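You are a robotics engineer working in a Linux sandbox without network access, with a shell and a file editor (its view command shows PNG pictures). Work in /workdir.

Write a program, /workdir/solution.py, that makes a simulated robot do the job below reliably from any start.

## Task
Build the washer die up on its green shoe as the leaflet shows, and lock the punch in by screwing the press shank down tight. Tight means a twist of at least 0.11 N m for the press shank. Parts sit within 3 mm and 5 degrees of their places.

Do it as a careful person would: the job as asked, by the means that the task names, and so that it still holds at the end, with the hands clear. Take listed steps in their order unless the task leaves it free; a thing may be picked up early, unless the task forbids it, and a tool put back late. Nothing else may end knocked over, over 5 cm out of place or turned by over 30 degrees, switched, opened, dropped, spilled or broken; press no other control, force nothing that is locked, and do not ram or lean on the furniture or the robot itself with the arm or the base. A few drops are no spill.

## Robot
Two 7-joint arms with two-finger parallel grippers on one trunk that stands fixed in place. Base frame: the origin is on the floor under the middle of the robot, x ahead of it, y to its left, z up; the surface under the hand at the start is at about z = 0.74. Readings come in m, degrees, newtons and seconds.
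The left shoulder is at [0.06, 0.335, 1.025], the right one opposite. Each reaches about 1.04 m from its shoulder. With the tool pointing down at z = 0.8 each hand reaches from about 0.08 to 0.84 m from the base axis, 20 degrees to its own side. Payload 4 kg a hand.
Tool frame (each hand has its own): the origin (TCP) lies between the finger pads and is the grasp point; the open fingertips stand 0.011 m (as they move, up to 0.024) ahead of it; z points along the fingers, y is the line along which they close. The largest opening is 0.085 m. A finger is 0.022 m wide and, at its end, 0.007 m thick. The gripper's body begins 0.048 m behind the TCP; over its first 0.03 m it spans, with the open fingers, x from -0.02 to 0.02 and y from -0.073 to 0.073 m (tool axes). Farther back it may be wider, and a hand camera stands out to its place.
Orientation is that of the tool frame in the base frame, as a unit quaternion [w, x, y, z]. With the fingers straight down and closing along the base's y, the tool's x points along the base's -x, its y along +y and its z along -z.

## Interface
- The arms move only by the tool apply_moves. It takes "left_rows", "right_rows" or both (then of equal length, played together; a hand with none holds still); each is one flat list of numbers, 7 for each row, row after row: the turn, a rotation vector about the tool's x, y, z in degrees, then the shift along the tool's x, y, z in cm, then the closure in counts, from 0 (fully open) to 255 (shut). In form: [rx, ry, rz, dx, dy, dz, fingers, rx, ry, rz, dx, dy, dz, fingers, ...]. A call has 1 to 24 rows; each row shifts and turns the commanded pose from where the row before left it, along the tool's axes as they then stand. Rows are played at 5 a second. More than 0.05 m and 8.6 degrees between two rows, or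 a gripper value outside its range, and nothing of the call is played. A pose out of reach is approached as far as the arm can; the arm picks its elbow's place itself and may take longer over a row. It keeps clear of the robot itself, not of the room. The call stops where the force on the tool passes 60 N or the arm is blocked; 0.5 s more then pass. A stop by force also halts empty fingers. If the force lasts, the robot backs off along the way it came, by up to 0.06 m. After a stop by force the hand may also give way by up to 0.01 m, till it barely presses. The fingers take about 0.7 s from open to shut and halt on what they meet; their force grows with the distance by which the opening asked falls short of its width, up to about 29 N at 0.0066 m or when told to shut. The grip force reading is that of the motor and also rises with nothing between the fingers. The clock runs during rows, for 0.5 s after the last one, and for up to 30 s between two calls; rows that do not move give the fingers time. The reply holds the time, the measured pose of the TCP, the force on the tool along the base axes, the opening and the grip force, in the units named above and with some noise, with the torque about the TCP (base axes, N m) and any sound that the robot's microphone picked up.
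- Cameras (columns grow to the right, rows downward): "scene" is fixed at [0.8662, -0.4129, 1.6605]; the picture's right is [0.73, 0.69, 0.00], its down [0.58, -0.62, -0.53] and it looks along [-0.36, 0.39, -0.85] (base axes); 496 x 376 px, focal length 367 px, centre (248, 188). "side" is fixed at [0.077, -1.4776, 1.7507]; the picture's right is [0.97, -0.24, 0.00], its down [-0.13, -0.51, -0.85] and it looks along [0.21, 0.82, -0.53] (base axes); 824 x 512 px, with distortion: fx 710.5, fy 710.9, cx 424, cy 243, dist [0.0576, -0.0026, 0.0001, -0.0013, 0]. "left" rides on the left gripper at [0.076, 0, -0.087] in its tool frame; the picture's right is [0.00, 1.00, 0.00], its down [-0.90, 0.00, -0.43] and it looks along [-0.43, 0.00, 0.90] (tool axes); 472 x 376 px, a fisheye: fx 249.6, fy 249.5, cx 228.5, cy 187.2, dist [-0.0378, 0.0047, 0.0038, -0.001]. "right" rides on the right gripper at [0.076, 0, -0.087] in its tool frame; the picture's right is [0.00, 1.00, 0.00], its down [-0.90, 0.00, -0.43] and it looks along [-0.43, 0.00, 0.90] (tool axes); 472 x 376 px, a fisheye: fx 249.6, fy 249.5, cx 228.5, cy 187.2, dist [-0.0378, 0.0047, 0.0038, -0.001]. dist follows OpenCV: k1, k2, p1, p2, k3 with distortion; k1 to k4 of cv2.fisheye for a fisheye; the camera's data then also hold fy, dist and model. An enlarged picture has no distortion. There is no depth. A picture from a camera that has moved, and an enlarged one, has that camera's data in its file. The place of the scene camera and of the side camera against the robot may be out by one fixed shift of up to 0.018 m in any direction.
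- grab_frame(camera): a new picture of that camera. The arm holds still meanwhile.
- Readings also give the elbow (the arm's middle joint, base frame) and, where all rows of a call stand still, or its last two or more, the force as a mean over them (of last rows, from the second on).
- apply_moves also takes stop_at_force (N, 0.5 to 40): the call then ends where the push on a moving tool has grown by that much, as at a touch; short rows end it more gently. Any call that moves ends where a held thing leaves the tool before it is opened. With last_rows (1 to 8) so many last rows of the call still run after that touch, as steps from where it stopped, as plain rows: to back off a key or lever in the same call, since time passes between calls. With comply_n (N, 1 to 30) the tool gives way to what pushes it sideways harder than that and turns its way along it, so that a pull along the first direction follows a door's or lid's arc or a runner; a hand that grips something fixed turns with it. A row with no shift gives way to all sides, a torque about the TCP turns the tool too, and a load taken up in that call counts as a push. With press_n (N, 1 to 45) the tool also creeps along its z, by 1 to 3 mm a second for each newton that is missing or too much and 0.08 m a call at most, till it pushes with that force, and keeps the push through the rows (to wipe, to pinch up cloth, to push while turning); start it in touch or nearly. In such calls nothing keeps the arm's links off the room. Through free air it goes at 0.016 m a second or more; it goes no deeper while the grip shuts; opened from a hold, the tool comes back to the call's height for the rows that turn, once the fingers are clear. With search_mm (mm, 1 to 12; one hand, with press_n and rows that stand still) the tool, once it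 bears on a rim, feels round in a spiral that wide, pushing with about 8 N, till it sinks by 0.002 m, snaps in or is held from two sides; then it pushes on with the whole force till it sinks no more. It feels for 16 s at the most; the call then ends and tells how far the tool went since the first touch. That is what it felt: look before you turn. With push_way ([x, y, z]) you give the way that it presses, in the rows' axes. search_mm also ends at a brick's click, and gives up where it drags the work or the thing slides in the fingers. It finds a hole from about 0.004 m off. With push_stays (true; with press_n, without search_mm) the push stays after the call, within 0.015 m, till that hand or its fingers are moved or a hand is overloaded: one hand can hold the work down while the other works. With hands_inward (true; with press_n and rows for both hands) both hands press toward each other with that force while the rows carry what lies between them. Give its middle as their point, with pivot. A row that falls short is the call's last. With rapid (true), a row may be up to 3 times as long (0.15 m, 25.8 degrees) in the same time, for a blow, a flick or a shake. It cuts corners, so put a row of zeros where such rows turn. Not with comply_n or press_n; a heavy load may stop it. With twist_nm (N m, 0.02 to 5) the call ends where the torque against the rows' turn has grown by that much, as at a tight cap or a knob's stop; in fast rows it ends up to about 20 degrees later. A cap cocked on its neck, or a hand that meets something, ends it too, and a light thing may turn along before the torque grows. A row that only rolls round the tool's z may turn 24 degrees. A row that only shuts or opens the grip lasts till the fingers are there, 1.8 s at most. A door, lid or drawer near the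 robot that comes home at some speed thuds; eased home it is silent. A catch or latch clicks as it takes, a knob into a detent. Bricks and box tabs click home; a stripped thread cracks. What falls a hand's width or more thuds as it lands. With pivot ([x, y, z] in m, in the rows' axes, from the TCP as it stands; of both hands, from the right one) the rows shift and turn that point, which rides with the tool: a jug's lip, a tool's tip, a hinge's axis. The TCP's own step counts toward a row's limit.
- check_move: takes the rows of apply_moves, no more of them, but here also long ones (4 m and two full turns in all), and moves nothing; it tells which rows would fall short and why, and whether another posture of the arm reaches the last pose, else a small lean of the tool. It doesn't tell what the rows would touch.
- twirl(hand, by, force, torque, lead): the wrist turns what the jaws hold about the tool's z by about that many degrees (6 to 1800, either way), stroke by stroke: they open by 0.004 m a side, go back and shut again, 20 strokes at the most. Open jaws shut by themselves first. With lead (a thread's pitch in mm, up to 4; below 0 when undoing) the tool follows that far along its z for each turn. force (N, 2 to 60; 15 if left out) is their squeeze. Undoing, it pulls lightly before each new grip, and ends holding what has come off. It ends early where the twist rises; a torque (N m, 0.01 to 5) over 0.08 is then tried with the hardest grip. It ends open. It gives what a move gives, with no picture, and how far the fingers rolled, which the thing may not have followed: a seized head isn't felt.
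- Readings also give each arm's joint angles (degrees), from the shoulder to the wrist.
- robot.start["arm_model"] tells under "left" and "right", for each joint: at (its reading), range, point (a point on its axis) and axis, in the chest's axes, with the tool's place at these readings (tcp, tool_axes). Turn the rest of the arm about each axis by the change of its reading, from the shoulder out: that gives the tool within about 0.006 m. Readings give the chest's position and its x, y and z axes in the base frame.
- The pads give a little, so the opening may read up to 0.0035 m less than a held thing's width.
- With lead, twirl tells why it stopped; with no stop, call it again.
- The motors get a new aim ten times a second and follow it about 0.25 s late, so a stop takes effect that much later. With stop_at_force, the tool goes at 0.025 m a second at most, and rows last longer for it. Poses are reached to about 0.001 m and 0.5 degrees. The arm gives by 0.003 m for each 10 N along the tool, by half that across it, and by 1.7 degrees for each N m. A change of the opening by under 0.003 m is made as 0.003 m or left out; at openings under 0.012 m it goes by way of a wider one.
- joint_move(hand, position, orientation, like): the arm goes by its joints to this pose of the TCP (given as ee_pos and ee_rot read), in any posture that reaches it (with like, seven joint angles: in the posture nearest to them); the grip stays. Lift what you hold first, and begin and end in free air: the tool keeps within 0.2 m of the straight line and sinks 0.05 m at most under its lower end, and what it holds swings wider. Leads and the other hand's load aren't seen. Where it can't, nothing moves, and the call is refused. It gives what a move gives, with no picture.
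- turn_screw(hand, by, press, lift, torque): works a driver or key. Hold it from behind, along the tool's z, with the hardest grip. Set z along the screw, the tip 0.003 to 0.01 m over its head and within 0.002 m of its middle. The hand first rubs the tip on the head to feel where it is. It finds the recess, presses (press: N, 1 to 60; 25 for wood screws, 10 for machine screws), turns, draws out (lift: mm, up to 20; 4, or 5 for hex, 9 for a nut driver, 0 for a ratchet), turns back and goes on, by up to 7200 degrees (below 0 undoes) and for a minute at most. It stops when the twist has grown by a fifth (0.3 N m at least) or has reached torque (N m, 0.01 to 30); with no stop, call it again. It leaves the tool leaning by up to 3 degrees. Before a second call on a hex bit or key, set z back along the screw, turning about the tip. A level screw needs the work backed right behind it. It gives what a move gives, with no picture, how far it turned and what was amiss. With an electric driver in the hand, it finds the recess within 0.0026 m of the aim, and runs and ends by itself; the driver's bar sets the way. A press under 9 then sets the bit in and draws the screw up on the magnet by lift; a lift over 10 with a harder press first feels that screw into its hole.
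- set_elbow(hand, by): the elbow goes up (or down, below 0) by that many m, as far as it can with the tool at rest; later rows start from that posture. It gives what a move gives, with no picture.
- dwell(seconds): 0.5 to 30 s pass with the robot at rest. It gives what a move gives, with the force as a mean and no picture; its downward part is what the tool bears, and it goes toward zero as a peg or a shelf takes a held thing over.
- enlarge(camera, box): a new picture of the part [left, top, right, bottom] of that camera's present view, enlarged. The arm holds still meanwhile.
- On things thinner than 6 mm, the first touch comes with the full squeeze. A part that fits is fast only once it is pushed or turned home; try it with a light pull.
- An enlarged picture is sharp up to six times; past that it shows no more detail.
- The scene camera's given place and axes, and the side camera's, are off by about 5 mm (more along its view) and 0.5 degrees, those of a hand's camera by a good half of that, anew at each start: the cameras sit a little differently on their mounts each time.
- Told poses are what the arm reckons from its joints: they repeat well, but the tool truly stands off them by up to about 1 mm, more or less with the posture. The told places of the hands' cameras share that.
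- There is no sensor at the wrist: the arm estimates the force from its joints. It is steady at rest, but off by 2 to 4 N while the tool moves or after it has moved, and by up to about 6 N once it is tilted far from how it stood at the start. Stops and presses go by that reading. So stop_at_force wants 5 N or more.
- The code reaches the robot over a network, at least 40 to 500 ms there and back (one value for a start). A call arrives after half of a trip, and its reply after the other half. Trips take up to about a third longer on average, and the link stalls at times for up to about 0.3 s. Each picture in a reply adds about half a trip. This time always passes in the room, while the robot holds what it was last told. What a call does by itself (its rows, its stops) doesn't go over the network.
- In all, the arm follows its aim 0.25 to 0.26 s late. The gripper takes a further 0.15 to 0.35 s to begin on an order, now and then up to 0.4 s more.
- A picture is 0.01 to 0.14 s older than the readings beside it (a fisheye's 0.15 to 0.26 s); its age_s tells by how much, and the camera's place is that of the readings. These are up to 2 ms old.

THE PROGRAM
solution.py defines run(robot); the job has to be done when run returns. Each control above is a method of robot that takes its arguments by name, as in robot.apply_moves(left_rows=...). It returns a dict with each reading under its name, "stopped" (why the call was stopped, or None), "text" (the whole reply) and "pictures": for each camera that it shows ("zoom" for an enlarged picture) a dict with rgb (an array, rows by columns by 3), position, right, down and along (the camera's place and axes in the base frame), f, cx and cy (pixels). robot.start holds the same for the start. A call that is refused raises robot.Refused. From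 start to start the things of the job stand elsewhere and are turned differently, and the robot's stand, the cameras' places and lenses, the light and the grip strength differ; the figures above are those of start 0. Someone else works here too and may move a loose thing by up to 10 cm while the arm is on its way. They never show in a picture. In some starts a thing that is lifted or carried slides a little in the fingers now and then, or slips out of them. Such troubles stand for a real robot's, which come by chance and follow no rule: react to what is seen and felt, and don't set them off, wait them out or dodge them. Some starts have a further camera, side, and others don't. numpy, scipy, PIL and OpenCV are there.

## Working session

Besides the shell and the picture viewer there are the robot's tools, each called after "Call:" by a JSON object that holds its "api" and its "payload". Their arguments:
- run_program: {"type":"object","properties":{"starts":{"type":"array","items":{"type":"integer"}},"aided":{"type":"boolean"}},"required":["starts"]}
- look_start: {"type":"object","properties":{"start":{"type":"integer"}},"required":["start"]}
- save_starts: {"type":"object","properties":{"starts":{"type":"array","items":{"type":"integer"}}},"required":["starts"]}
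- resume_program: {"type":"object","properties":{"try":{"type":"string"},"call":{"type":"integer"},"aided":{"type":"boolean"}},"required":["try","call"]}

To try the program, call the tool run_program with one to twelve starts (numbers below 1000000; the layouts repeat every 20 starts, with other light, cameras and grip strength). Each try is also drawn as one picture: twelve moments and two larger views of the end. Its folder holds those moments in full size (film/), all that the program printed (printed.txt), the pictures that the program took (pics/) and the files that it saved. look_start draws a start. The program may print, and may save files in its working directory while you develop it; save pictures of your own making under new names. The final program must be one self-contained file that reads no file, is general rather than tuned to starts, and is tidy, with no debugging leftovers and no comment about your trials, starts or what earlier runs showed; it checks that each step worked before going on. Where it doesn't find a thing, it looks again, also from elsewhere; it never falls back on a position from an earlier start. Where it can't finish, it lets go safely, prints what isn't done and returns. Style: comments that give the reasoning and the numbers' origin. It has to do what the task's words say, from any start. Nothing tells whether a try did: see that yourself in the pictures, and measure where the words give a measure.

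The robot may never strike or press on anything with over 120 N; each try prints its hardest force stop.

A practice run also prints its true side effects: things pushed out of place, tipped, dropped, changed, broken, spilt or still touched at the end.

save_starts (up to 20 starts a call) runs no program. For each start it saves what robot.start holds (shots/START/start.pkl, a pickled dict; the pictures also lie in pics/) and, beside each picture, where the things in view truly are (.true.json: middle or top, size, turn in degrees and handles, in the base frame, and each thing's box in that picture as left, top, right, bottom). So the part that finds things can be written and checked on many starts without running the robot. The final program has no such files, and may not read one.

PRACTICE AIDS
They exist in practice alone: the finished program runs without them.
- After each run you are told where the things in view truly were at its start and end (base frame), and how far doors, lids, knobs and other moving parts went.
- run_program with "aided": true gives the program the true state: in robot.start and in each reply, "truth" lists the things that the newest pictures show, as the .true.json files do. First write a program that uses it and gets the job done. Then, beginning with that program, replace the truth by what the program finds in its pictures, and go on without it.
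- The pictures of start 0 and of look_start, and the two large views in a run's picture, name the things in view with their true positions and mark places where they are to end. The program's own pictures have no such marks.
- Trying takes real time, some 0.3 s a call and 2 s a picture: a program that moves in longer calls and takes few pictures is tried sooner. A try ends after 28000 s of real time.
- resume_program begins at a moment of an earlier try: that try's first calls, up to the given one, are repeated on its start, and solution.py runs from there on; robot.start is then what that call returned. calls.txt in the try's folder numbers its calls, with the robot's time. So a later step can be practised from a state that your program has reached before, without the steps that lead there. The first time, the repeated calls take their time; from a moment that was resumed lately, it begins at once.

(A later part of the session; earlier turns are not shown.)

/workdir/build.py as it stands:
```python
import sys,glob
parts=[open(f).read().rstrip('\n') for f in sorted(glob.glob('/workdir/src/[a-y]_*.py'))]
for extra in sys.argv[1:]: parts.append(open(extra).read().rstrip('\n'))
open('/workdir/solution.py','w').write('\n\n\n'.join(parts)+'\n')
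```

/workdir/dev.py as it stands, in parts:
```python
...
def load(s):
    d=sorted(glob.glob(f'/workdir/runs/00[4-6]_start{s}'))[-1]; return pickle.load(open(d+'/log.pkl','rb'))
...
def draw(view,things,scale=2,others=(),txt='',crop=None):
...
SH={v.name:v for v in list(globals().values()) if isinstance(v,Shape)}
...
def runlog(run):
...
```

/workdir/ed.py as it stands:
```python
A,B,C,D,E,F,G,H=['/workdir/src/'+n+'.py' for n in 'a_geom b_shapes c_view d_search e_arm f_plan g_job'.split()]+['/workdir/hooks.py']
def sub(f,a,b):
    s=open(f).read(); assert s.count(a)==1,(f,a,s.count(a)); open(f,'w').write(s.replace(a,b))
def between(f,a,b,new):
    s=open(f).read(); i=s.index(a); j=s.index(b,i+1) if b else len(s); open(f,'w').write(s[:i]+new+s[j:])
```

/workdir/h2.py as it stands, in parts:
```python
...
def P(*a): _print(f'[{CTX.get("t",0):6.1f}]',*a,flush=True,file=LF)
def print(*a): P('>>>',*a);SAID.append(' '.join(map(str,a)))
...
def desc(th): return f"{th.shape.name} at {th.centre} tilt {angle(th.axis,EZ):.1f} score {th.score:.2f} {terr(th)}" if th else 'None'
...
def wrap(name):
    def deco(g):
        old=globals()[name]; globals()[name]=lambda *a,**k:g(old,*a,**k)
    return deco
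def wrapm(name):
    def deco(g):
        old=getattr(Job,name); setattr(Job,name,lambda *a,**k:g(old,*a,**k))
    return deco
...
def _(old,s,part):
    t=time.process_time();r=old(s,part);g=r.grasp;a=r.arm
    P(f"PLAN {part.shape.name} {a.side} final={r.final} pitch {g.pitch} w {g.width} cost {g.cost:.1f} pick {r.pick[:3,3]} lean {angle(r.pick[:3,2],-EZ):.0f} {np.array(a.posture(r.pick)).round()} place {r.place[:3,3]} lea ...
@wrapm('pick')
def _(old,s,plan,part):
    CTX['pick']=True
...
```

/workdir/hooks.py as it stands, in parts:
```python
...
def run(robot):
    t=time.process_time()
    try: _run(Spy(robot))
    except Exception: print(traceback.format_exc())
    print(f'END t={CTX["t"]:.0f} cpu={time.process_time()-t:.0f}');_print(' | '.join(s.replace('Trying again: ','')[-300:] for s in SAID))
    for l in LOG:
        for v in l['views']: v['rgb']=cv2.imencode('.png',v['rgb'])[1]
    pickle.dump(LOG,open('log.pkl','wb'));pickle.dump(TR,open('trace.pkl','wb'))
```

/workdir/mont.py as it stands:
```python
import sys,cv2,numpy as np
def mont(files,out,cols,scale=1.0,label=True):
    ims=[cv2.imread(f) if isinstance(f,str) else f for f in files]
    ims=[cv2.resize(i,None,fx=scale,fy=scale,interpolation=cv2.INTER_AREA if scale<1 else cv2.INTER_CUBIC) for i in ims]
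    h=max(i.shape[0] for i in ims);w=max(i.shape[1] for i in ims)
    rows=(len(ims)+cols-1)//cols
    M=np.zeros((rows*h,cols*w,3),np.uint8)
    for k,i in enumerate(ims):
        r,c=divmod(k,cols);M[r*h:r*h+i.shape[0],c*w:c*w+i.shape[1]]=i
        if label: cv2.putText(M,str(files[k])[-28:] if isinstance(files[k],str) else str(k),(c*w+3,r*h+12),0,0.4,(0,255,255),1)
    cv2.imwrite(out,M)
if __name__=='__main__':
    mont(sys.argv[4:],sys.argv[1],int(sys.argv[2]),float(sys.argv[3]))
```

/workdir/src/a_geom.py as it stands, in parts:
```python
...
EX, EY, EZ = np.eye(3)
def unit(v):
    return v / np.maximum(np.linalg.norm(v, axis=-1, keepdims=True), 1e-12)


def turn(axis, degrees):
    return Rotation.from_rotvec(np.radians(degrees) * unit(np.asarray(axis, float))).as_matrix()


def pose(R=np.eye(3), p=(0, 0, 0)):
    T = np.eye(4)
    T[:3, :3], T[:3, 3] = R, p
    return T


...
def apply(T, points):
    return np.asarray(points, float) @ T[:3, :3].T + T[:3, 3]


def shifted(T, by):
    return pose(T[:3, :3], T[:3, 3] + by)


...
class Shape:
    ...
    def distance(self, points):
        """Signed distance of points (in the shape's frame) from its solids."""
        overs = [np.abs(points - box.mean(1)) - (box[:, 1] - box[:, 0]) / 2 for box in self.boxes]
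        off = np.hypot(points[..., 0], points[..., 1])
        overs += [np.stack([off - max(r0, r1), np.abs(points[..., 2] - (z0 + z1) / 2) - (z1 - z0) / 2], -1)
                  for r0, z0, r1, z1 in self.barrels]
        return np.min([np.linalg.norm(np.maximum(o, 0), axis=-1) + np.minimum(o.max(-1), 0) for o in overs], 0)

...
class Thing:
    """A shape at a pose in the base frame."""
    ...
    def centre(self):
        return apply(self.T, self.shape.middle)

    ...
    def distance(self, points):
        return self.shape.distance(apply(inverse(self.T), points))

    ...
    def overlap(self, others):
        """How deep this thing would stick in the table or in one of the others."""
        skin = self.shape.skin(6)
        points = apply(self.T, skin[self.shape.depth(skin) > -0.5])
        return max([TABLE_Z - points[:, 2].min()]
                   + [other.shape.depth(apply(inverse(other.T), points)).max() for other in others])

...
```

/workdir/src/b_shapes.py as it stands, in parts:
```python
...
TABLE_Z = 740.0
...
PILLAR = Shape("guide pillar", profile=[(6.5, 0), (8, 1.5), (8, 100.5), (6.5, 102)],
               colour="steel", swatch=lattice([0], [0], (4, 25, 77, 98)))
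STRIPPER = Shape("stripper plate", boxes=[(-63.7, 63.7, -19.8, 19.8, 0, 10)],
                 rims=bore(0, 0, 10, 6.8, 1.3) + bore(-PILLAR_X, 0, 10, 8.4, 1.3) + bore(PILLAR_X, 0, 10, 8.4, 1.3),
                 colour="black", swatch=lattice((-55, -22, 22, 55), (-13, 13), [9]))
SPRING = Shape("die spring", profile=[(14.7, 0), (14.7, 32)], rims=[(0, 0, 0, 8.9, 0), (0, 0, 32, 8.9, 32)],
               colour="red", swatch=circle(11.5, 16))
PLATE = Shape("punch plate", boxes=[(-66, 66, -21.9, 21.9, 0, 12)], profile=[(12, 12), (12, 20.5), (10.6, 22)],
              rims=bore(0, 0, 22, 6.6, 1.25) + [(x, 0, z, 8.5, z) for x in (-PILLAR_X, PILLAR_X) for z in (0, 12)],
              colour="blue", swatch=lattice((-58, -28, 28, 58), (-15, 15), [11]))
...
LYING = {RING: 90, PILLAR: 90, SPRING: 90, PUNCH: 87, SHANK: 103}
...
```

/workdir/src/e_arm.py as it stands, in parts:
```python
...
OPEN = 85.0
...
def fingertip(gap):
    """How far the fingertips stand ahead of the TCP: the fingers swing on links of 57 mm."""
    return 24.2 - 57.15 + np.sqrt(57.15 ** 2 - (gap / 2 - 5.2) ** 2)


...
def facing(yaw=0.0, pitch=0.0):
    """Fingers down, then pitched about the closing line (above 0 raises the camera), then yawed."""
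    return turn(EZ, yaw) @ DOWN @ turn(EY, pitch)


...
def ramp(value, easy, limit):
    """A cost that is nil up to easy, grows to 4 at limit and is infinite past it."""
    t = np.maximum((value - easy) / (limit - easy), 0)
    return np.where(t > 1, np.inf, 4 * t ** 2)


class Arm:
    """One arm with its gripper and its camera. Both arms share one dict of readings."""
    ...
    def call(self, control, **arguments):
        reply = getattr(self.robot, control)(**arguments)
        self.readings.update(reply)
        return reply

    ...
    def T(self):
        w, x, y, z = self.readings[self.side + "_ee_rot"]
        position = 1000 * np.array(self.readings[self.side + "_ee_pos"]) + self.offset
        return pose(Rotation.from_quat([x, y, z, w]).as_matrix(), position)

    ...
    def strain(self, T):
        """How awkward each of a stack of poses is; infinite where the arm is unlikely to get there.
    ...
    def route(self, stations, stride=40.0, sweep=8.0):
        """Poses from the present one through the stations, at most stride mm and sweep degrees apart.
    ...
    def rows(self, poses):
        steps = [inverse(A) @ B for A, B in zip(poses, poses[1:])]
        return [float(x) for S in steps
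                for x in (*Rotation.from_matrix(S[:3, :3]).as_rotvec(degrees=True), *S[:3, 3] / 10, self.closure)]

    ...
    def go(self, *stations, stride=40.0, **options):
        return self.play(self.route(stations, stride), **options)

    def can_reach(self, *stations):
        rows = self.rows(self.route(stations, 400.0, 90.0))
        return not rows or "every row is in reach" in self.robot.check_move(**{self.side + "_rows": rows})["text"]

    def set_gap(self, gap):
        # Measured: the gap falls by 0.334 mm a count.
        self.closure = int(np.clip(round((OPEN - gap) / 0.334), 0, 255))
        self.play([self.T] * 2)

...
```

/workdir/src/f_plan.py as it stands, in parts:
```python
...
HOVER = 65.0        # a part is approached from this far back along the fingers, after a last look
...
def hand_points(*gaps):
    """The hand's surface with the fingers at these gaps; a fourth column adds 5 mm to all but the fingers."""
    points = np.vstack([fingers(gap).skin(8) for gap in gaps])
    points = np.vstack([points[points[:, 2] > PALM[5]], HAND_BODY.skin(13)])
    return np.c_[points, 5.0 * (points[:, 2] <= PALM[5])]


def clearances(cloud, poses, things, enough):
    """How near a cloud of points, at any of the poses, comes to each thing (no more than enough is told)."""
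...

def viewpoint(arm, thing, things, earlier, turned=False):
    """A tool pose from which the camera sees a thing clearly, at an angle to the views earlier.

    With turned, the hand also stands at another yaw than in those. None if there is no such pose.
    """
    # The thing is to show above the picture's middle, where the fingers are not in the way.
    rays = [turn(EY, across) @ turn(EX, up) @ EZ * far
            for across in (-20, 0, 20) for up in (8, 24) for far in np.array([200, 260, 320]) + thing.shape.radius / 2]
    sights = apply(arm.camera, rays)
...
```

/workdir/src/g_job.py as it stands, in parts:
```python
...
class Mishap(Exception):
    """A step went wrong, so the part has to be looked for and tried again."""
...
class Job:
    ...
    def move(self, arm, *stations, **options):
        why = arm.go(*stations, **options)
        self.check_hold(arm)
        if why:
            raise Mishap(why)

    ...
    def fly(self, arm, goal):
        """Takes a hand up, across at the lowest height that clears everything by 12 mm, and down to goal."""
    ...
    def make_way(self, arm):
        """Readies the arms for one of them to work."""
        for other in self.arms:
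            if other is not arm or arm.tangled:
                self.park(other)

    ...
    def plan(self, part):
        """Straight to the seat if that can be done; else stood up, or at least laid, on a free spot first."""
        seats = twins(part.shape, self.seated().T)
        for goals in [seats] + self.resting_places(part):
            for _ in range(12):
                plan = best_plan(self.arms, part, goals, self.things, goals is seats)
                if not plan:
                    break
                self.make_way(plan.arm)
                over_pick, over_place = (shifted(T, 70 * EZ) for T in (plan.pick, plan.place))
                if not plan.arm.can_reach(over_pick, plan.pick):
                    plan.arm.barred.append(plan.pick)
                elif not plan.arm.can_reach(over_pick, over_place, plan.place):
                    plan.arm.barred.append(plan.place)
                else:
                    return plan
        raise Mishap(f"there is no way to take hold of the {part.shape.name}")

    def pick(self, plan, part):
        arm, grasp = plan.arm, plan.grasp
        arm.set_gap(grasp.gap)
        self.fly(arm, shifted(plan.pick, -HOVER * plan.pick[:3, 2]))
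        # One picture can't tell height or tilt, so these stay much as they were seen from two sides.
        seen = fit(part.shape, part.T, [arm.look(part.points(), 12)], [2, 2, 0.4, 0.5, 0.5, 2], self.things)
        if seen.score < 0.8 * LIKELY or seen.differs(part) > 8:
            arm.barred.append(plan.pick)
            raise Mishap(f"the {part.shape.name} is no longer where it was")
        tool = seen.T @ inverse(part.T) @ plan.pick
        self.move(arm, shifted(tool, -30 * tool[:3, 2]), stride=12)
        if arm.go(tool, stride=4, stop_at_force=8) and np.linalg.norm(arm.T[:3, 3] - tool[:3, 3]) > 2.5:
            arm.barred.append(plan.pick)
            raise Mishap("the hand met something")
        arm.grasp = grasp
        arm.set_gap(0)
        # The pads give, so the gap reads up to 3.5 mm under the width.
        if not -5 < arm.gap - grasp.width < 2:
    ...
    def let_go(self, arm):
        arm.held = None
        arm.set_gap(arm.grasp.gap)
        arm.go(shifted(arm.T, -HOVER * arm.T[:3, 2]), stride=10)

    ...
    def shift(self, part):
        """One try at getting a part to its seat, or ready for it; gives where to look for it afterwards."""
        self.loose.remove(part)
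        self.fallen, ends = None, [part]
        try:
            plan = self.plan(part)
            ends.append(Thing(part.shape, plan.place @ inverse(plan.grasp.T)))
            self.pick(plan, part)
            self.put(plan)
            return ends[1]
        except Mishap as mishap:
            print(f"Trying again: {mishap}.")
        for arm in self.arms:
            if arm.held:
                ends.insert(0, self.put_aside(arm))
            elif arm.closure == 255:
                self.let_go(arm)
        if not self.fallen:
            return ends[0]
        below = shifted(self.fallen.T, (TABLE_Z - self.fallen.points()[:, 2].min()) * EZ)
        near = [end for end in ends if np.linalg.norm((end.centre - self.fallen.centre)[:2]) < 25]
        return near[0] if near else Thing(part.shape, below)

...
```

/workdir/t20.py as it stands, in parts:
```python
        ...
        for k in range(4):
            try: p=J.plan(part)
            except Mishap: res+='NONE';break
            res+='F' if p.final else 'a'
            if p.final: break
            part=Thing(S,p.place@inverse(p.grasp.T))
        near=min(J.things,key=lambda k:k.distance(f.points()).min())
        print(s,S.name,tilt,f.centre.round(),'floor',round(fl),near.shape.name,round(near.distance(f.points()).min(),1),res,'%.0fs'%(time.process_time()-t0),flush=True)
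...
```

Call:
{"api": "run_program", "payload": {"starts": [0], "aided": true}}

```text
start 0: the program ran to its end; ended at 527 s after 271 calls; force stops 0; side effects: none; picture: runs/022_start0/film.png
truly, at the start (base frame, m): guide pillar middle [0.662, 0.232, 0.801], turned -123.0 degrees; die spring middle [0.603, -0.044, 0.756], turned 11.0 degrees; guide pillar middle [0.614, 0.158, 0.801], turned -123.0 degrees; die spring middle [0.657, 0.063, 0.756], turned -88.0 degrees; die ring middle [0.392, 0.186, 0.75], turned 41.0 degrees; stripper plate middle [0.423, -0.229, 0.768], turned -100.0 degrees; punch plate middle [0.494, -0.241, 0.774], turned -100.0 degrees; piercing punch middle [0.685, -0.264, 0.774], turned -111.0 degrees; press shank middle [0.595, -0.416, 0.758], turned -109.0 degrees; plate holder middle [0.494, -0.241, 0.762], turned -100.0 degrees; pillar holder middle [0.583, 0.231, 0.76], turned -123.0 degrees
truly, at the end (base frame, m): guide pillar middle [0.662, 0.232, 0.801], turned -123.0 degrees; die spring middle [0.603, -0.044, 0.756], turned 11.0 degrees; guide pillar middle [0.671, 0.397, 0.748], turned 0.0 degrees; die spring middle [0.657, 0.063, 0.756], turned -88.0 degrees; die ring middle [0.392, 0.186, 0.75], turned 41.0 degrees; stripper plate middle [0.607, 0.435, 0.745], turned -105.0 degrees; punch plate middle [0.494, -0.241, 0.774], turned -100.0 degrees; piercing punch middle [0.685, -0.264, 0.774], turned -111.0 degrees; press shank middle [0.595, -0.416, 0.758], turned -109.0 degrees; pillar holder middle [0.583, 0.231, 0.76], turned -123.0 degrees; washer die leaflet middle [0.841, 0.123, 0.873], turned -85.0 degrees; plate holder middle [0.494, -0.241, 0.762], turned -100.0 degrees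; red t-shirt middle [0.554, 0.826, 0.781], its own corners (two of the hem, then the upper outer ends) [[0.419, 0.87, 0.742], [0.555, 0.844, 0.741], [0.468, 0.75, 0.743], [0.485, 0.905, 0.741]], the middle of its top edge [0.694, 0.817, 0.749], 13% lying open
stripper plate 6 [-10.   3.   0.] hand [-7.   1.4  0.4] [4.2, -1.2, 6.5] [([0.601, 0.437, 0.745], -105.0, 0)] [([0.596, 0.439, 0.745], -103.0, 0)]
stripper plate 12 [10. -3. -0.] hand [ 9.5 -1.3  0. ] [-3.3, 1.7, 11.6] [([0.596, 0.439, 0.745], -103.0, 0)] [([0.605, 0.437, 0.745], -105.0, 0)]
stripper plate 6 [ 4. 14. -0.] hand [ 4.1 12.   0. ] [1.8, -2.3, 5.0] [([0.605, 0.437, 0.745], -105.0, 0)] [([0.609, 0.449, 0.745], -105.0, 0)]
stripper plate 12 [ -4. -14.   0.] hand [ -1.9 -13.9   0. ] [1.1, 1.6, 9.4] [([0.609, 0.449, 0.745], -105.0, 0)] [([0.607, 0.435, 0.745], -105.0, 0)]
guide pillar 6 [-10.  -0.   0.] hand [-7.8  0.   0.3] [2.0, 1.3, 2.9] [([0.662, 0.232, 0.801], -123.0, 0), ([0.669, 0.396, 0.748], 0.0, 90)] [([0.662, 0.232, 0.801], -123.0, 0), ([0.667, 0.396, 0.748], 0.0, 90)]
guide pillar 12 [10.  0. -0.] hand [12.3 -0.1 -0.1] [1.9, 0.9, 11.9] [([0.662, 0.232, 0.801], -123.0, 0), ([0.667, 0.396, 0.748], 0.0, 90)] [([0.662, 0.232, 0.801], -123.0, 0), ([0.666, 0.396, 0.748], 0.0, 90)]
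guide pillar 6 [-0. 15.  0.] hand [ 0.9 12.7 -0.2] [0.6, -2.7, 5.0] [([0.662, 0.232, 0.801], -123.0, 0), ([0.666, 0.396, 0.748], 0.0, 90)] [([0.662, 0.232, 0.801], -123.0, 0), ([0.667, 0.41, 0.748], 0.0, 90)]
guide pillar 12 [  0. -15.  -0.] hand [ 3.8 -9.3 -0.2] [2.0, 5.9, 11.9] [([0.662, 0.232, 0.801], -123.0, 0), ([0.667, 0.41, 0.748], 0.0, 90)] [([0.662, 0.232, 0.801], -123.0, 0), ([0.671, 0.397, 0.748], 0.0, 90)]
```

```bash
cd /workdir && python3 - <<'EOF'
from ed import *
sub(F,'''def viewpoint(''','''def best_drag(arms, part, things):
    """How to draw a lying part into the open under the shut fingertips: arm, tool pose and shift; or None."""
    skin, round_ = apply(part.T, part.shape.skin(6)), part.shape in LYING
    length = unit(part.T[:3, 2 * round_] * [1, 1, 0])
    pulls, stuck = [], max(part.overlap(things), 0) + 1
    # A round part would roll out from under the fingertips, so it only goes lengthwise.
    for by, far in itertools.product(range(0, 360, 180 if round_ else 30), (20, 45, 80, 120)):
        way = turn(EZ, by) @ length * far
        if all(Thing(part.shape, shifted(part.T, t * way)).overlap(things) < stuck for t in np.linspace(0.1, 1, 10)):
            middle = (skin[np.linalg.norm(skin - part.centre, axis=1) < 25] + way) * [1, 1, 0] + (TABLE_Z + 5) * EZ
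            room = min(thing.distance(middle).min() for thing in things)
            pulls.append((far / 40 + 2 * ramp(max(room, 0), 50, 0), way))
    bound, best = 30, None
    for (cost, way), arm, along in itertools.product(sorted(pulls, key=lambda pull: pull[0])[:8], arms, (0, 0.5)):
        # Pressed ahead of its middle, the part trails straight.
        spot = part.centre + along * part.shape.radius * length * (length @ unit(way))
        spot[2] = skin[np.linalg.norm((skin - spot)[:, :2], axis=1) < 12, 2].max() + fingertip(0)
        poses = np.array([pose(facing(yaw), spot) for yaw in range(0, 360, 15)])
        costs = cost + along + np.maximum(arm.strain(poses), arm.strain(pose(p=way) @ poses))
        for k in np.argsort(costs):
            if not costs[k] < bound:
                break
            path = [shifted(poses[k], t * way + up * EZ) for t in np.linspace(0, 1, 7) for up in (0, 50)]
            total = costs[k] + ramp(clearances(hand_points(0), path, things, 10), 10, 1.2).sum()
            if total < bound:
                bound, best = total, (arm, poses[k], way)
    return best


def viewpoint(''')
sub(G,'''                    return plan
        raise Mishap(f"there is no way to take hold of the {part.shape.name}")
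''','''                    return plan

    def drag(self, part):
        """Draws a part that can't be pinched where it lies into the open; gives where it should be then."""
        found = best_drag(self.arms, part, self.things)
        if not found:
            raise Mishap(f"there is no way to take hold of the {part.shape.name}")
        arm, tool, way = found
        self.make_way(arm)
        if not arm.can_reach(shifted(tool, 50 * EZ), tool, shifted(tool, way)):
            arm.barred.append(tool)
            raise Mishap(f"the {part.shape.name} is out of reach")
        arm.set_gap(0)
        self.fly(arm, shifted(tool, 15 * EZ))
        arm.go(shifted(tool, -4 * EZ), stride=1.5, stop_at_force=5)
        arm.go(shifted(arm.T, way), stride=2.5, press_n=6)      # the pads grip steel better than the table does
        self.move(arm, shifted(arm.T, HOVER * EZ), stride=8)
        arm.set_gap(OPEN)
        return Thing(part.shape, shifted(part.T, way))
''')
sub(G,'''            plan = self.plan(part)
''','''            plan = self.plan(part)
            if not plan:
                return self.drag(part)
''')
sub(G,'''        """Straight to the seat if that can be done; else stood up, or at least laid, on a free spot first."""''','''        """Straight to the seat if that can be done; else stood up or laid on a free spot first; else None."""''')
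sub(G,'''        arm.held = None
        arm.set_gap(arm.grasp.gap)''','''        arm.held = None
        arm.set_gap(arm.grasp.gap if arm.grasp else OPEN)''')
sub(H,"r=old(s,part);g=r.grasp;a=r.arm\n","r=old(s,part)\n    if not r: P('PLAN none',desc(part));return r\n    g=r.grasp;a=r.arm\n")
sub(H,"@wrapm('pick')","""@wrap('best_drag')
def _(old,arms,part,things):
    t=time.process_time();r=old(arms,part,things);P('DRAG',r and (r[0].side,r[1][:3,3],r[2]),f'{time.process_time()-t:.0f}s');SAID.append('drag '+part.shape.name);return r
@wrapm('pick')""")
sub('t20.py','''            try: p=J.plan(part)
            except Mishap: res+='NONE';break
''','''            p=J.plan(part)
            if not p:
                d=best_drag(J.arms,part,J.things)
                if not d: res+='NONE';break
                res+='d%.0f'%np.linalg.norm(d[2]);part=Thing(S,shifted(part.T,d[2]));continue
''')
EOF
(OMP_NUM_THREADS=1 python3 t20.py 1 20 21 22 23 24 25 26 27 28 29 > v/t20a.txt &  OMP_NUM_THREADS=1 python3 t20.py 2 30 31 32 33 34 35 36 17 38 39 > v/t20b.txt; wait); cat v/t20[ab].txt | grep -v " F [0-9]*s\| aF [0-9]*s"; cat v/t20[ab].txt | wc -l
```

```text
20 press shank 103 [ 463. -130.  757.] floor 0 plate holder 1.8 aaF 7s
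21 stripper plate 0 [ 445. -220.  745.] floor 0 plate holder 7.7 d45F 2s
22 guide pillar 90 [658.  71. 748.] floor 0 pillar holder 28.6 aaF 3s
22 stripper plate 0 [ 551. -158.  772.] floor 27 guide pillar -0.6 d120F 4s
22 press shank 103 [ 640. -267.  757.] floor 0 plate holder 21.4 aaF 5s
24 stripper plate 0 [551. -60. 770.] floor 25 shoe 0.0 d120F 4s
26 guide pillar 90 [573. 239. 748.] floor 0 pillar holder 17.2 aaF 2s
26 stripper plate 0 [499.  52. 745.] floor 0 shoe 2.5 d45F 2s
28 stripper plate 0 [ 361. -157.  745.] floor 0 plate holder 10.5 d45F 2s
30 die spring 90 [533.  34. 755.] floor 0 shoe 0.4 aaF 5s
31 piercing punch 87 [483.  -7. 748.] floor 0 shoe 2.0 NONE 2s
31 press shank 103 [362.   3. 757.] floor 0 shoe 4.7 aaF 8s
34 stripper plate 0 [ 419. -228.  745.] floor 0 shoe 11.4 d80F 2s
34 piercing punch 87 [ 416. -242.  748.] floor 0 plate holder 21.3 aaF 4s
35 piercing punch 87 [ 892. -162.  748.] floor 0 leaflet 96.0 NONE 1s
36 stripper plate 0 [487. -57. 771.] floor 26 shoe -0.0 d20d20d20d20 16s
36 punch plate 0 [518. -57. 798.] floor 47 stripper plate -0.0 d120F 5s
36 piercing punch 87 [ 595. -185.  748.] floor 0 press shank -0.3 aaF 4s
17 guide pillar 90 [643. 271. 748.] floor 0 pillar holder 4.6 NONE 3s
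38 stripper plate 0 [ 395. -118.  745.] floor 0 shoe -0.4 d20F 2s
38 die spring 90 [430. -21. 803.] floor 48 stripper plate -0.0 aaF 35s
39 die spring 90 [ 587. -102.  755.] floor 0 shoe 0.3 aaF 5s
180
```

```bash
cd /workdir && python3 - <<'EOF'
from ed import *
between(F,"    for (cost, way), arm, along in","        for k in np.argsort(costs):\n            if not costs[k] < bound:\n                break\n            path",'''    pulls = sorted(pulls, key=lambda pull: pull[0])[:8]
    for (cost, way), arm, along, aside in itertools.product(pulls, arms, (0, 0.5), (0, -7, 7)):
        # Pressed ahead of its middle, the part trails straight. The fingertips are 22 mm wide.
        spot = part.centre + along * part.shape.radius * length * (length @ unit(way))
        spot[2] = skin[np.linalg.norm((skin - spot)[:, :2], axis=1) < 12, 2].max() + fingertip(0)
        poses = np.array([pose(facing(yaw), spot + aside * np.cross(length, EZ)) for yaw in range(0, 360, 10)])
        costs = cost + along + abs(aside) / 2 + np.maximum(arm.strain(poses), arm.strain(pose(p=way) @ poses))
        costs[np.abs(poses[:, :3, 0] @ length) * abs(aside) > 2] = np.inf
''')
sub(G,"        arm.set_gap(OPEN)\n        return Thing(part.shape, shifted(part.T, way))","        return Thing(part.shape, shifted(part.T, way))")
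EOF
cat > t22.py <<'EOF'
from dev import *
st=pickle.load(open('shots/0/start.pkl','rb'))
class R: start=st
for f in ('v/cases1.pkl','v/cases2.pkl'):
  for s,n,T,K,table,si in pickle.load(open(f,'rb')):
    J=Job(R);K=[Thing(SH[a],b) for a,b in K];part=Thing(SH[n],T);t=time.process_time()
    d=best_drag(J.arms,part,K);print(s,n,part.centre.round(),d and (d[0].side,d[1][:3,3]-part.centre,d[2]),round(time.process_time()-t))
EOF
OMP_NUM_THREADS=1 python3 t22.py
```

```text
21 stripper plate [ 445. -220.  745.] ('left', array([-2.29, 16.54, 28.96]), array([-41.69,  16.94,   0.  ])) 1
21 punch plate [537. -69. 751.] ('left', array([ 0.  ,  0.  , 34.96]), array([-118.14,   21.07,    0.  ])) 0
22 stripper plate [ 551. -158.  772.] ('left', array([-15.33,  24.53,  28.96]), array([-105.95,   56.34,    0.  ])) 1
24 stripper plate [551. -60. 770.] ('left', array([13.65, 30.49, 28.96]), array([ 49.04, 109.52,   0.  ])) 1
26 stripper plate [499.  52. 745.] ('right', array([ 0.  ,  0.  , 28.96]), array([-33.93,  29.56,   0.  ])) 1
26 punch plate [599. -79. 751.] ('right', array([ 0.  ,  0.  , 34.96]), array([-12.61, -15.52,   0.  ])) 1
28 stripper plate [ 361. -157.  745.] ('left', array([ 0.  ,  0.  , 28.96]), array([-41.42,  17.59,   0.  ])) 1
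31 piercing punch [483.  -7. 748.] None 0
35 piercing punch [ 892. -162.  748.] None 0
36 stripper plate [487. -57. 771.] ('left', array([ -0.54, -33.4 ,  28.96]), array([ -0.32, -20.  ,   0.  ])) 1
17 guide pillar [643. 271. 748.] ('left', array([-0.36, -6.99, 31.96]), array([79.89, -4.17,  0.  ])) 1
```

```bash
cd /workdir && cat > stress.py <<'EOF'
# dev only: drops the held part at a random point of a carry
DROPS=collections.Counter()
_play2=Arm.play
def play2(s,poses,**k):
    if 'rng' not in CTX: CTX['rng']=np.random.default_rng(int(s.lens['rgb'].sum()))
    rng=CTX['rng']
    if s.held and not k and len(poses)>12 and CTX.get('flying') and DROPS[s.held.shape.name]<1+(s.held.shape in(PILLAR,SPRING)) and rng.random()<(.9 if s.held.shape in(STRIPPER,PLATE) else .5):
        DROPS[s.held.shape.name]+=1
        n=int(rng.integers(2,len(poses)-3));m=max(0,n-15)
        if m: _play2(s,poses[:m+1])
        leg=poses[m:n+4];rows=np.array(s.rows(leg)).reshape(-1,7);rows[n-m:,6]=max(0,round((OPEN-s.gap-5)/.334))
        s.call('apply_moves',**{s.side+'_rows':rows.ravel().tolist()})
        P('FORCED DROP',s.held.shape.name,(s.T@s.held.T)[:3,3]);SAID.append('DROP '+s.held.shape.name[-6:]);s.call('dwell',seconds=.5);s.set_gap(0)
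        if s.gap>s.grasp.width-6: return _play2(s,s.route(poses[n+4:],25))
        return 'dropped'
    return _play2(s,poses,**k)
Arm.play=play2
@wrapm('fly')
def _(old,s,arm,goal):
    CTX['flying']=True
    try: return old(s,arm,goal)
    finally: CTX['flying']=False
EOF
sed -i "s/s.replace('Trying again: ','')\[-300:\] for s in SAID/s.replace('Trying again: ','').replace('the part slipped out of the fingers','slip').replace('The washer die is built up and its press shank is tight','DONE')[-300:] for s in SAID/" hooks.py
python3 build.py hooks.py stress.py && python3 -c "import solution"; rm -f log.txt
```

```text
(no output)
```

Call:
{"api": "run_program", "payload": {"starts": [40,41,42,43,44,45], "aided": true}}

```text
start 40: the program ran to its end; ended at 863 s after 375 calls; force stops 0; side effects: none; picture: runs/023_start40/film.png
truly, at the start (base frame, m): guide pillar middle [0.662, 0.232, 0.801], turned -123.0 degrees; die spring middle [0.603, -0.044, 0.756], turned 11.0 degrees; guide pillar middle [0.614, 0.158, 0.801], turned -123.0 degrees; die spring middle [0.657, 0.063, 0.756], turned -88.0 degrees; die ring middle [0.392, 0.186, 0.75], turned 41.0 degrees; stripper plate middle [0.423, -0.229, 0.768], turned -100.0 degrees; punch plate middle [0.494, -0.241, 0.774], turned -100.0 degrees; piercing punch middle [0.685, -0.264, 0.774], turned -111.0 degrees; press shank middle [0.595, -0.416, 0.758], turned -109.0 degrees; plate holder middle [0.494, -0.241, 0.762], turned -100.0 degrees; pillar holder middle [0.583, 0.231, 0.76], turned -123.0 degrees
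truly, at the end (base frame, m): guide pillar middle [0.662, 0.232, 0.801], turned -124.0 degrees; die spring middle [0.603, -0.044, 0.756], turned 11.0 degrees; guide pillar middle [0.488, 0.162, 0.748], turned -69.0 degrees; die spring middle [0.657, 0.063, 0.756], turned -88.0 degrees; die ring middle [0.525, -0.05, 0.767], turned 104.0 degrees; stripper plate middle [0.423, -0.229, 0.768], turned -100.0 degrees; punch plate middle [0.494, -0.241, 0.774], turned -100.0 degrees; piercing punch middle [0.685, -0.264, 0.774], turned -111.0 degrees; press shank middle [0.595, -0.416, 0.758], turned -109.0 degrees; plate holder middle [0.494, -0.241, 0.762], turned -100.0 degrees; pillar holder middle [0.583, 0.233, 0.76], turned -124.0 degrees
the fingers shut to 0 mm on a part 30 mm wide. | DROP e ring | slip. | DROP pillar | slip. | drag guide pillar | there is no way to take hold of the guide pillar. | drag guide pillar | there is no way to take hold of the guide pillar. | drag guide pillar | there is no way to take hold of the guide pillar. | drag guide pillar | there is no way to take hold of the guide pillar. | drag guide pillar | there is no way to take hold of the guide pillar. | drag guide pillar | there is no way to take hold of the guide pillar. | drag guide pillar | there is no way to take hold of the guide pillar. | drag guide pillar | there is no way to take hold of the guide pillar. | drag guide pillar | there is no way to take hold of the guide pillar. | Stopped, as the guide pillar could not be fitted. Parts not fitted: guide pillar, guide pillar, stripper plate, die spring, die spring, punch plate, piercing punch, press shank. The press shank is not known to be tight. | END t=862 cpu=687

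start 41: the program ran to its end; ended at 875 s after 501 calls; force stops 0; side effects: die spring on the floor; picture: runs/023_start41/film.png
truly, at the start (base frame, m): guide pillar middle [0.705, 0.317, 0.801], turned -92.0 degrees; die spring middle [0.396, 0.194, 0.756], turned -88.0 degrees; guide pillar middle [0.701, 0.229, 0.801], turned -92.0 degrees; die spring middle [0.445, 0.174, 0.756], turned -115.0 degrees; die ring middle [0.599, 0.394, 0.75], turned 100.0 degrees; stripper plate middle [0.507, -0.181, 0.768], turned -88.0 degrees; punch plate middle [0.579, -0.179, 0.774], turned -88.0 degrees; piercing punch middle [0.66, 0.011, 0.774], turned 117.0 degrees; press shank middle [0.727, -0.24, 0.758], turned -91.0 degrees; plate holder middle [0.579, -0.179, 0.762], turned -88.0 degrees; pillar holder middle [0.637, 0.276, 0.76], turned -92.0 degrees
truly, at the end (base frame, m): guide pillar middle [0.575, 0.096, 0.796], turned 101.0 degrees; die spring middle [0.575, 0.005, 0.803], turned -123.0 degrees; guide pillar middle [0.575, 0.004, 0.796], turned 135.0 degrees; die spring middle [0.347, -1.433, 0.015], turned -89.0 degrees; die ring middle [0.575, 0.05, 0.767], turned 68.0 degrees; stripper plate middle [0.576, 0.05, 0.782], turned -90.0 degrees; punch plate middle [0.579, -0.179, 0.774], turned -88.0 degrees; piercing punch middle [0.66, 0.011, 0.774], turned 117.0 degrees; press shank middle [0.727, -0.24, 0.758], turned -91.0 degrees; pillar holder middle [0.637, 0.276, 0.76], turned -93.0 degrees
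DROP e ring | slip. | DROP  plate | slip. | DROP spring | slip. | Stopped, as the die spring can't be found. Parts not fitted: die spring, punch plate, piercing punch, press shank. The press shank is not known to be tight. | END t=875 cpu=174

start 42: the program ran to its end; ended at 1411 s after 793 calls; force stops 0; side effects: none; picture: runs/023_start42/film.png
truly, at the start (base frame, m): guide pillar middle [0.664, 0.187, 0.801], turned -111.0 degrees; die spring middle [0.434, 0.199, 0.756], turned 133.0 degrees; guide pillar middle [0.633, 0.104, 0.801], turned -111.0 degrees; die spring middle [0.546, 0.167, 0.77], turned 107.0 degrees; die ring middle [0.608, 0.042, 0.75], turned 152.0 degrees; stripper plate middle [0.432, -0.34, 0.768], turned -81.0 degrees; punch plate middle [0.503, -0.329, 0.774], turned -81.0 degrees; piercing punch middle [0.651, -0.247, 0.774], turned -127.0 degrees; press shank middle [0.738, -0.336, 0.758], turned 22.0 degrees; plate holder middle [0.503, -0.329, 0.762], turned -81.0 degrees; pillar holder middle [0.586, 0.169, 0.76], turned -111.0 degrees
truly, at the end (base frame, m): guide pillar middle [0.575, -0.054, 0.796], turned 170.0 degrees; die spring middle [0.575, -0.144, 0.803], turned 12.0 degrees; guide pillar middle [0.575, -0.145, 0.796], turned 158.0 degrees; die spring middle [0.576, -0.054, 0.803], turned 120.0 degrees; die ring middle [0.575, -0.1, 0.767], turned 75.0 degrees; stripper plate middle [0.575, -0.099, 0.782], turned -90.0 degrees; punch plate middle [0.58, -0.212, 0.79], turned -86.0 degrees; piercing punch middle [0.651, -0.247, 0.774], turned -127.0 degrees; press shank middle [0.738, -0.336, 0.758], turned 22.0 degrees; plate holder middle [0.504, -0.342, 0.762], turned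 -87.0 degrees; red t-shirt middle [0.605, 0.776, 0.781], its own corners (two of the hem, then the upper outer ends) [[0.469, 0.82, 0.742], [0.605, 0.794, 0.741], [0.519, 0.699, 0.743], [0.535, 0.855, 0.741]], the middle of its top edge [0.744, 0.767, 0.749], 13% lying open
DROP pillar | slip. | DROP pillar | slip. | DROP  plate | slip. | DROP spring | slip. | DROP spring | slip. | DROP  plate | slip. | Stopped, as the punch plate can't be found. Parts not fitted: punch plate, piercing punch, press shank. The press shank is not known to be tight. | END t=1411 cpu=322

start 43: the program ran to its end; ended at 1621 s after 728 calls; force stops 0; side effects: none; picture: runs/023_start43/film.png
truly, at the start (base frame, m): guide pillar middle [0.449, 0.233, 0.801], turned -77.0 degrees; die spring middle [0.324, -0.004, 0.756], turned 116.0 degrees; guide pillar middle [0.468, 0.147, 0.801], turned -77.0 degrees; die spring middle [0.517, 0.126, 0.756], turned -173.0 degrees; die ring middle [0.564, 0.277, 0.75], turned 53.0 degrees; stripper plate middle [0.307, -0.251, 0.768], turned -109.0 degrees; punch plate middle [0.375, -0.275, 0.774], turned -109.0 degrees; piercing punch middle [0.565, -0.149, 0.774], turned 90.0 degrees; press shank middle [0.523, -0.266, 0.758], turned -14.0 degrees; plate holder middle [0.375, -0.275, 0.762], turned -109.0 degrees; pillar holder middle [0.394, 0.175, 0.76], turned -77.0 degrees; washer die leaflet middle [0.716, 0.156, 0.873], turned -88.0 degrees
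truly, at the end (base frame, m): guide pillar middle [0.425, -0.004, 0.796], turned 145.0 degrees; die spring middle [0.425, -0.096, 0.803], turned -78.0 degrees; guide pillar middle [0.425, -0.096, 0.796], turned 123.0 degrees; die spring middle [0.426, -0.004, 0.803], turned -56.0 degrees; die ring middle [0.425, -0.05, 0.767], turned 163.0 degrees; stripper plate middle [0.425, -0.05, 0.782], turned -90.0 degrees; punch plate middle [0.425, -0.05, 0.82], turned -90.0 degrees; piercing punch middle [0.426, -0.05, 0.808], turned 108.0 degrees; press shank middle [0.523, -0.266, 0.758], turned -14.0 degrees; plate holder middle [0.374, -0.277, 0.762], turned -108.0 degrees; pillar holder middle [0.394, 0.182, 0.76], turned -75.0 degrees
truly, parts that move: right window handle turns from 0 (shut) to 90 (open) degrees: 0 at the start, 0 to 0 on the way, 0 at the end
DROP e ring | slip. | DROP pillar | slip. | DROP pillar | slip. | DROP  plate | slip. | drag stripper plate | DROP  plate | slip. | drag piercing punch | there is no way to take hold of the piercing punch. | drag piercing punch | there is no way to take hold of the piercing punch. | drag piercing punch | there is no way to take hold of the piercing punch. | drag piercing punch | there is no way to take hold of the piercing punch. | drag piercing punch | there is no way to take hold of the piercing punch. | drag piercing punch | there is no way to take hold of the piercing punch. | drag piercing punch | there is no way to take hold of the piercing punch. | drag piercing punch | there is no way to take hold of the piercing punch. | drag piercing punch | there is no way to take hold of the piercing punch. | Stopped, as the piercing punch could not be fitted. Parts not fitted: piercing punch, press shank. The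 press shank is not known to be tight. | END t=1620 cpu=885

start 44: the program ran to its end; ended at 1922 s after 975 calls; force stops 0; side effects: none; picture: runs/023_start44/film.png
truly, at the start (base frame, m): guide pillar middle [0.494, 0.229, 0.801], turned -82.0 degrees; die spring middle [0.686, 0.215, 0.756], turned 115.0 degrees; guide pillar middle [0.507, 0.142, 0.801], turned -82.0 degrees; die spring middle [0.644, -0.026, 0.756], turned -73.0 degrees; die ring middle [0.343, 0.083, 0.75], turned 159.0 degrees; stripper plate middle [0.45, -0.244, 0.768], turned -85.0 degrees; punch plate middle [0.522, -0.238, 0.774], turned -85.0 degrees; piercing punch middle [0.639, -0.102, 0.774], turned -101.0 degrees; press shank middle [0.659, -0.264, 0.765], turned 13.0 degrees; pillar holder middle [0.435, 0.176, 0.76], turned -82.0 degrees; plate holder middle [0.522, -0.238, 0.762], turned -85.0 degrees; washer die leaflet middle [0.863, 0.173, 0.873], turned -91.0 degrees
truly, at the end (base frame, m): guide pillar middle [0.526, 0.046, 0.796], turned -114.0 degrees; die spring middle [0.526, 0.046, 0.803], turned 51.0 degrees; guide pillar middle [0.525, -0.046, 0.796], turned -138.0 degrees; die spring middle [0.525, -0.046, 0.803], turned -137.0 degrees; die ring middle [0.525, 0.0, 0.767], turned -60.0 degrees; stripper plate middle [0.525, 0.0, 0.782], turned -90.0 degrees; punch plate middle [0.525, 0.0, 0.83], turned -92.0 degrees; piercing punch middle [0.525, 0.0, 0.818], turned 153.0 degrees; press shank middle [0.525, 0.0, 0.856], turned -131.0 degrees; plate holder middle [0.521, -0.238, 0.762], turned -85.0 degrees; pillar holder middle [0.435, 0.176, 0.76], turned -82.0 degrees
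DROP e ring | slip. | slip. | DROP  plate | slip. | the die spring is no longer where it was. | slip. | DROP spring | slip. | slip. | DROP spring | slip. | DROP  plate | slip. | slip. | DROP  shank | slip. | slip. | DONE. | END t=1922 cpu=284

start 45: the program ran to its end; ended at 1313 s after 641 calls; force stops 0; side effects: none; picture: runs/023_start45/film.png
truly, at the start (base frame, m): guide pillar middle [0.563, 0.227, 0.801], turned -98.0 degrees; die spring middle [0.278, 0.252, 0.756], turned 53.0 degrees; guide pillar middle [0.55, 0.14, 0.801], turned -98.0 degrees; die spring middle [0.541, -0.044, 0.756], turned -15.0 degrees; die ring middle [0.53, 0.305, 0.75], turned -8.0 degrees; stripper plate middle [0.301, -0.244, 0.768], turned -84.0 degrees; punch plate middle [0.373, -0.236, 0.774], turned -84.0 degrees; piercing punch middle [0.599, -0.249, 0.774], turned -115.0 degrees; press shank middle [0.542, -0.381, 0.758], turned -64.0 degrees; pillar holder middle [0.491, 0.193, 0.76], turned -98.0 degrees; plate holder middle [0.373, -0.236, 0.762], turned -84.0 degrees; washer die leaflet middle [0.763, 0.278, 0.873], turned -95.0 degrees
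truly, at the end (base frame, m): guide pillar middle [0.426, 0.046, 0.796], turned 0.0 degrees; die spring middle [0.426, 0.046, 0.803], turned 87.0 degrees; guide pillar middle [0.425, -0.046, 0.796], turned -150.0 degrees; die spring middle [0.425, -0.046, 0.803], turned -46.0 degrees; die ring middle [0.425, 0.0, 0.767], turned -68.0 degrees; stripper plate middle [0.425, 0.0, 0.782], turned -90.0 degrees; punch plate middle [0.425, -0.001, 0.83], turned -92.0 degrees; piercing punch middle [0.425, -0.001, 0.818], turned -144.0 degrees; press shank middle [0.425, -0.001, 0.856], turned -6.0 degrees; plate holder middle [0.373, -0.236, 0.762], turned -84.0 degrees; pillar holder middle [0.491, 0.193, 0.76], turned -98.0 degrees; washer die leaflet middle [0.763, 0.278, 0.873], turned -95.0 degrees
DROP pillar | slip. | DROP  plate | slip. | the stripper plate is no longer where it was. | DROP  plate | slip. | DROP  shank | slip. | DONE. | END t=1313 cpu=203
```

```bash
cd /workdir && for s in 40 41 42 43; do echo == $s; grep -v "overview\|inhand\|hover\|picked\|let go\|stopped in row" runs/023_start$s/log.txt | grep -A4 "FORCED" | cut -c1-190 | tail -n 24; done
```

```text
== 40
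[ 333.1] FORCED DROP die ring [412.7  63.8 820.9]
[ 335.4] >>> Trying again: the part slipped out of the fingers.
[ 341.2]   close(2) die ring at [386.7  88.3 753.3] tilt 32.7 score 0.19 err [ 3.7 -6.7  3.3] true tilt 0 from [413.1  63.3 750. ] 5s
[ 353.4]   close(4) die ring at [381.8  94.6 750. ] tilt 179.8 score 0.60 err [-1.2 -0.4  0. ] true tilt 0 from [386.7  88.3 753.3] 5s
[ 353.4] PLAN die ring right final=True pitch 0 w 30 cost 2.2 pick [381.8  94.5 774.4] lean 0 [540.  47.  10.] place [524.4 -50.1 791.4] lean 0 [552.  52. -63.] 1s
--
[ 418.5] FORCED DROP guide pillar [588.8  90.9 820.2]
[ 420.8] >>> Trying again: the part slipped out of the fingers.
[ 425.9]   close(2) guide pillar at [561.6  81.  802. ] tilt 27.1 score 0.15 err [ 73.6 -81.   54. ] true tilt 90 from [589.2  90.8 791. ] 7s
[ 425.9] SURVEY
[ 482.5]   close(2) guide pillar at [661.7 231.7 800.7] tilt 0.2 score 0.53 err [-0.3 -0.3 -0.3] true tilt 0 from [661.5 230.9 801. ] 2s
== 41
[ 276.0] FORCED DROP die ring [572.9  50.5 817.9]
[ 278.7] >>> Trying again: the part slipped out of the fingers.
[ 286.5]   close(2) die ring at [575.1  51.  757.6] tilt 56.9 score 0.21 err [ -2.9 -34.  -18.4] true tilt 0 from [574.5  50.1 767. ] 6s
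[ 305.8]   close(4) die ring at [574.9  49.3 754.8] tilt 90.0 score 0.20 err [ -3.1 -35.7 -21.2] true tilt 0 from [575.1  51.  757.6] 9s
[ 326.6]   close(4) die ring at [574.   50.1 756.3] tilt 0.7 score 0.27 err [ -4.  -34.9 -19.7] true tilt 0 from [574.9  49.3 754.8] 13s
--
[ 549.0] FORCED DROP stripper plate [ 526.1 -111.6  856.4]
[ 551.6] >>> Trying again: the part slipped out of the fingers.
[ 559.0]   close(2) stripper plate at [ 510.3 -134.1  768.5] tilt 2.5 score 0.24 err [-1.7 30.9  0.5] true tilt 0 from [ 525.7 -110.9  745.1] 8s
[ 578.4]   close(4) stripper plate at [ 511.1 -164.7  768.3] tilt 0.5 score 0.57 err [-0.9  0.3  0.3] true tilt 0 from [ 510.3 -134.1  768.5] 10s
[ 578.4] PLAN stripper plate right final=True pitch 0 w 39.6 cost 2.2 pick [ 510.9 -164.8  789.1] lean 0 [486.  44. -46.] place [574.5  50.1 802.8] lean 0 [650.  67. -43.] 1s
--
[ 656.6] FORCED DROP die spring [574.4   3.3 871.2]
[ 659.2] >>> Trying again: the part slipped out of the fingers.
[ 666.6]   close(2) die spring at [574.9   4.7 802.7] tilt 0.0 score 0.00 err [ 178.9 -189.3   46.7] true tilt 0 from [574.5   4.1 803. ] 3s
[ 666.6] SURVEY
[ 708.9] PLAN die spring right final=True pitch 0 w 29.4 cost 0.0 pick [395.7 193.7 775.6] lean 0 [631.  60. -46.] place [574.5   4.1 822.4] lean 0 [627.  65. -30.] 0s
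== 42
--
[ 849.2] FORCED DROP stripper plate [ 491.5 -239.6  841.5]
[ 851.7] >>> Trying again: the part slipped out of the fingers.
[ 859.0]   close(2) stripper plate at [ 466.2 -227.7  751.9] tilt 11.8 score 0.24 err [22.2 14.3 -3.1] true tilt 12 from [ 491.6 -239.6  745.1] 7s
[ 877.5]   close(4) stripper plate at [ 444.  -242.2  754.3] tilt 11.9 score 0.57 err [-0.  -0.2 -0.7] true tilt 12 from [ 466.2 -227.7  751.9] 15s
[ 877.5] PLAN stripper plate right final=True pitch 0 w 39.6 cost 3.2 pick [ 439.2 -240.7  775.1] lean 12 [408.  44.  33.] place [ 575.  -104.7  802.8] lean 0 [573.  56. -49.] 0s
--
[ 955.4] FORCED DROP die spring [553.2  70.4 846.5]
[ 957.9] >>> Trying again: the part slipped out of the fingers.
[ 971.8]   close(2) die spring at [519.3  80.7 754.3] tilt 90.0 score 0.47 err [-0.7  0.7 -0.7] true tilt 90 from [553.8  70.5 756.1] 7s
[ 983.5] PLAN die spring left final=False pitch 60 w 29.4 cost 2.2 pick [513.2  66.3 771.1] lean 30 [569.  69.  38.] place [591.  386.8 771.7] lean 60 [628.  80. 135.] 1s
[1021.4]   close(2) die spring at [591.2 370.1 756. ] tilt 0.4 score 0.70 err [0.2 0.1 0. ] true tilt 0 from [591. 370. 756.] 3s
--
[1046.1] FORCED DROP die spring [ 557.7 -101.7  864.7]
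[1048.6] >>> Trying again: the part slipped out of the fingers.
[1059.8]   close(2) die spring at [ 557.8 -102.2  756.1] tilt 0.3 score 0.00 err [130.8 -24.2   0.1] true tilt 0 from [ 557.9 -101.9  756.1] 2s
[1059.8] SURVEY
[1112.9]   close(2) die spring at [427.  -77.  756.3] tilt 179.8 score 0.67 err [-0.   1.   0.3] true tilt 0 from [427.2 -77.8 756.4] 2s
--
[1236.3] FORCED DROP punch plate [ 553.8 -168.5  865. ]
[1238.8] >>> Trying again: the part slipped out of the fingers.
[1245.3]   close(2) punch plate at [ 574.7 -177.9  803.7] tilt 24.2 score 0.10 err [-5.3 34.1 13.7] true tilt 39 from [ 553.8 -168.6  751.1] 6s
[1245.3] SURVEY
[1286.4]  gone: plate holder [ 503.  -329.4  761.8]
== 43
[ 317.2] SURVEY
[ 379.1]   close(2) die ring at [486.6  92.4 750.1] tilt 179.9 score 0.71 no truth from [486.7  92.8 750. ] 3s
--
[ 498.2] FORCED DROP guide pillar [440.8 149.1 819.9]
[ 501.0] >>> Trying again: the part slipped out of the fingers.
[ 510.1]   close(2) guide pillar at [443.  165.8 831.7] tilt 0.1 score 0.65 err [-0.  -0.2  0.7] true tilt 0 from [440.6 148.6 791. ] 3s
[ 510.1] PLAN guide pillar left final=True pitch 0 w 16 cost 0.0 pick [443.1 165.9 879.8] lean 0 [453.  52. -67.] place [424.7  -4.  844.1] lean 0 [516.  52. 106.] 0s
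[ 534.3] FORCED DROP guide pillar [430.4  38.2 819.5]
[ 537.3] >>> Trying again: the part slipped out of the fingers.
[ 544.5]   close(2) guide pillar at [409.5  60.5 798. ] tilt 56.3 score 0.34 err [-38.5 -13.5  44. ] true tilt 82 from [430.3  38.4 791. ] 9s
[ 562.3]   close(4) guide pillar at [436.8  74.3 773. ] tilt 89.8 score 0.19 err [-11.2   0.3  19. ] true tilt 82 from [409.5  60.5 798. ] 15s
[ 586.7]   close(4) guide pillar at [434.7  74.  768.1] tilt 93.8 score 0.19 err [-13.3   0.   14.1] true tilt 82 from [436.8  74.3 773. ] 17s
--
[ 802.4] FORCED DROP stripper plate [401.1 -89.6 864.5]
[ 805.7] >>> Trying again: the part slipped out of the fingers.
[ 813.3]   close(2) stripper plate at [ 379.9 -114.2  786.6] tilt 21.9 score 0.12 err [31.9 -2.2 41.6] true tilt 0 from [401.8 -89.5 745.1] 5s
[ 813.3] SURVEY
[ 843.6]     joint_move left [ 449.7  470.5 1060. ] F [ 0.6 -0.7 -0.5] [-45.  18. -35.  86.  10.  79. 145.] 
--
[1077.4] FORCED DROP punch plate [415.9 -95.4 867.5]
[1080.2] >>> Trying again: the part slipped out of the fingers.
[1087.7]   close(2) punch plate at [411.7 -94.1 751.2] tilt 0.3 score 0.00 err [61.7 64.9 -0.8] true tilt 174 from [415.7 -95.5 751.3] 4s
[1087.7] SURVEY
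[1138.2] PLAN punch plate left final=True pitch 0 w 43.8 cost 4.6 pick [ 348.3 -153.5  767.9] lean 0 [571.  50.  -6.] place [424.7 -45.  842.7] lean 0 [543.  55.  30.] 0s
```

```bash
cd /workdir && cat > after.py <<'EOF'
from dev import *
# views taken right after each forced drop
import re
ims=[]
for run in sys.argv[1:]:
    L=runlog(run);T=[(float(l[1:7]),l.split('DROP')[1][:16]) for l in open(glob.glob(f'runs/{run}')[0]+'/log.txt') if 'FORCED' in l]
    for t,n in T:
        l=[l for l in L if l['tag']=='close' and l['t']>t][0]
        ims.append(cv2.resize(draw(l['views'][0],l['r'],1,l['known'],run[4:]+n+' %.2f'%l['r'][0].score),(320,320)))
mont(ims,'v/m.png',5,1)
EOF
python3 after.py 023_start40 023_start41 023_start42 023_start43
```

```text
(no output)
```

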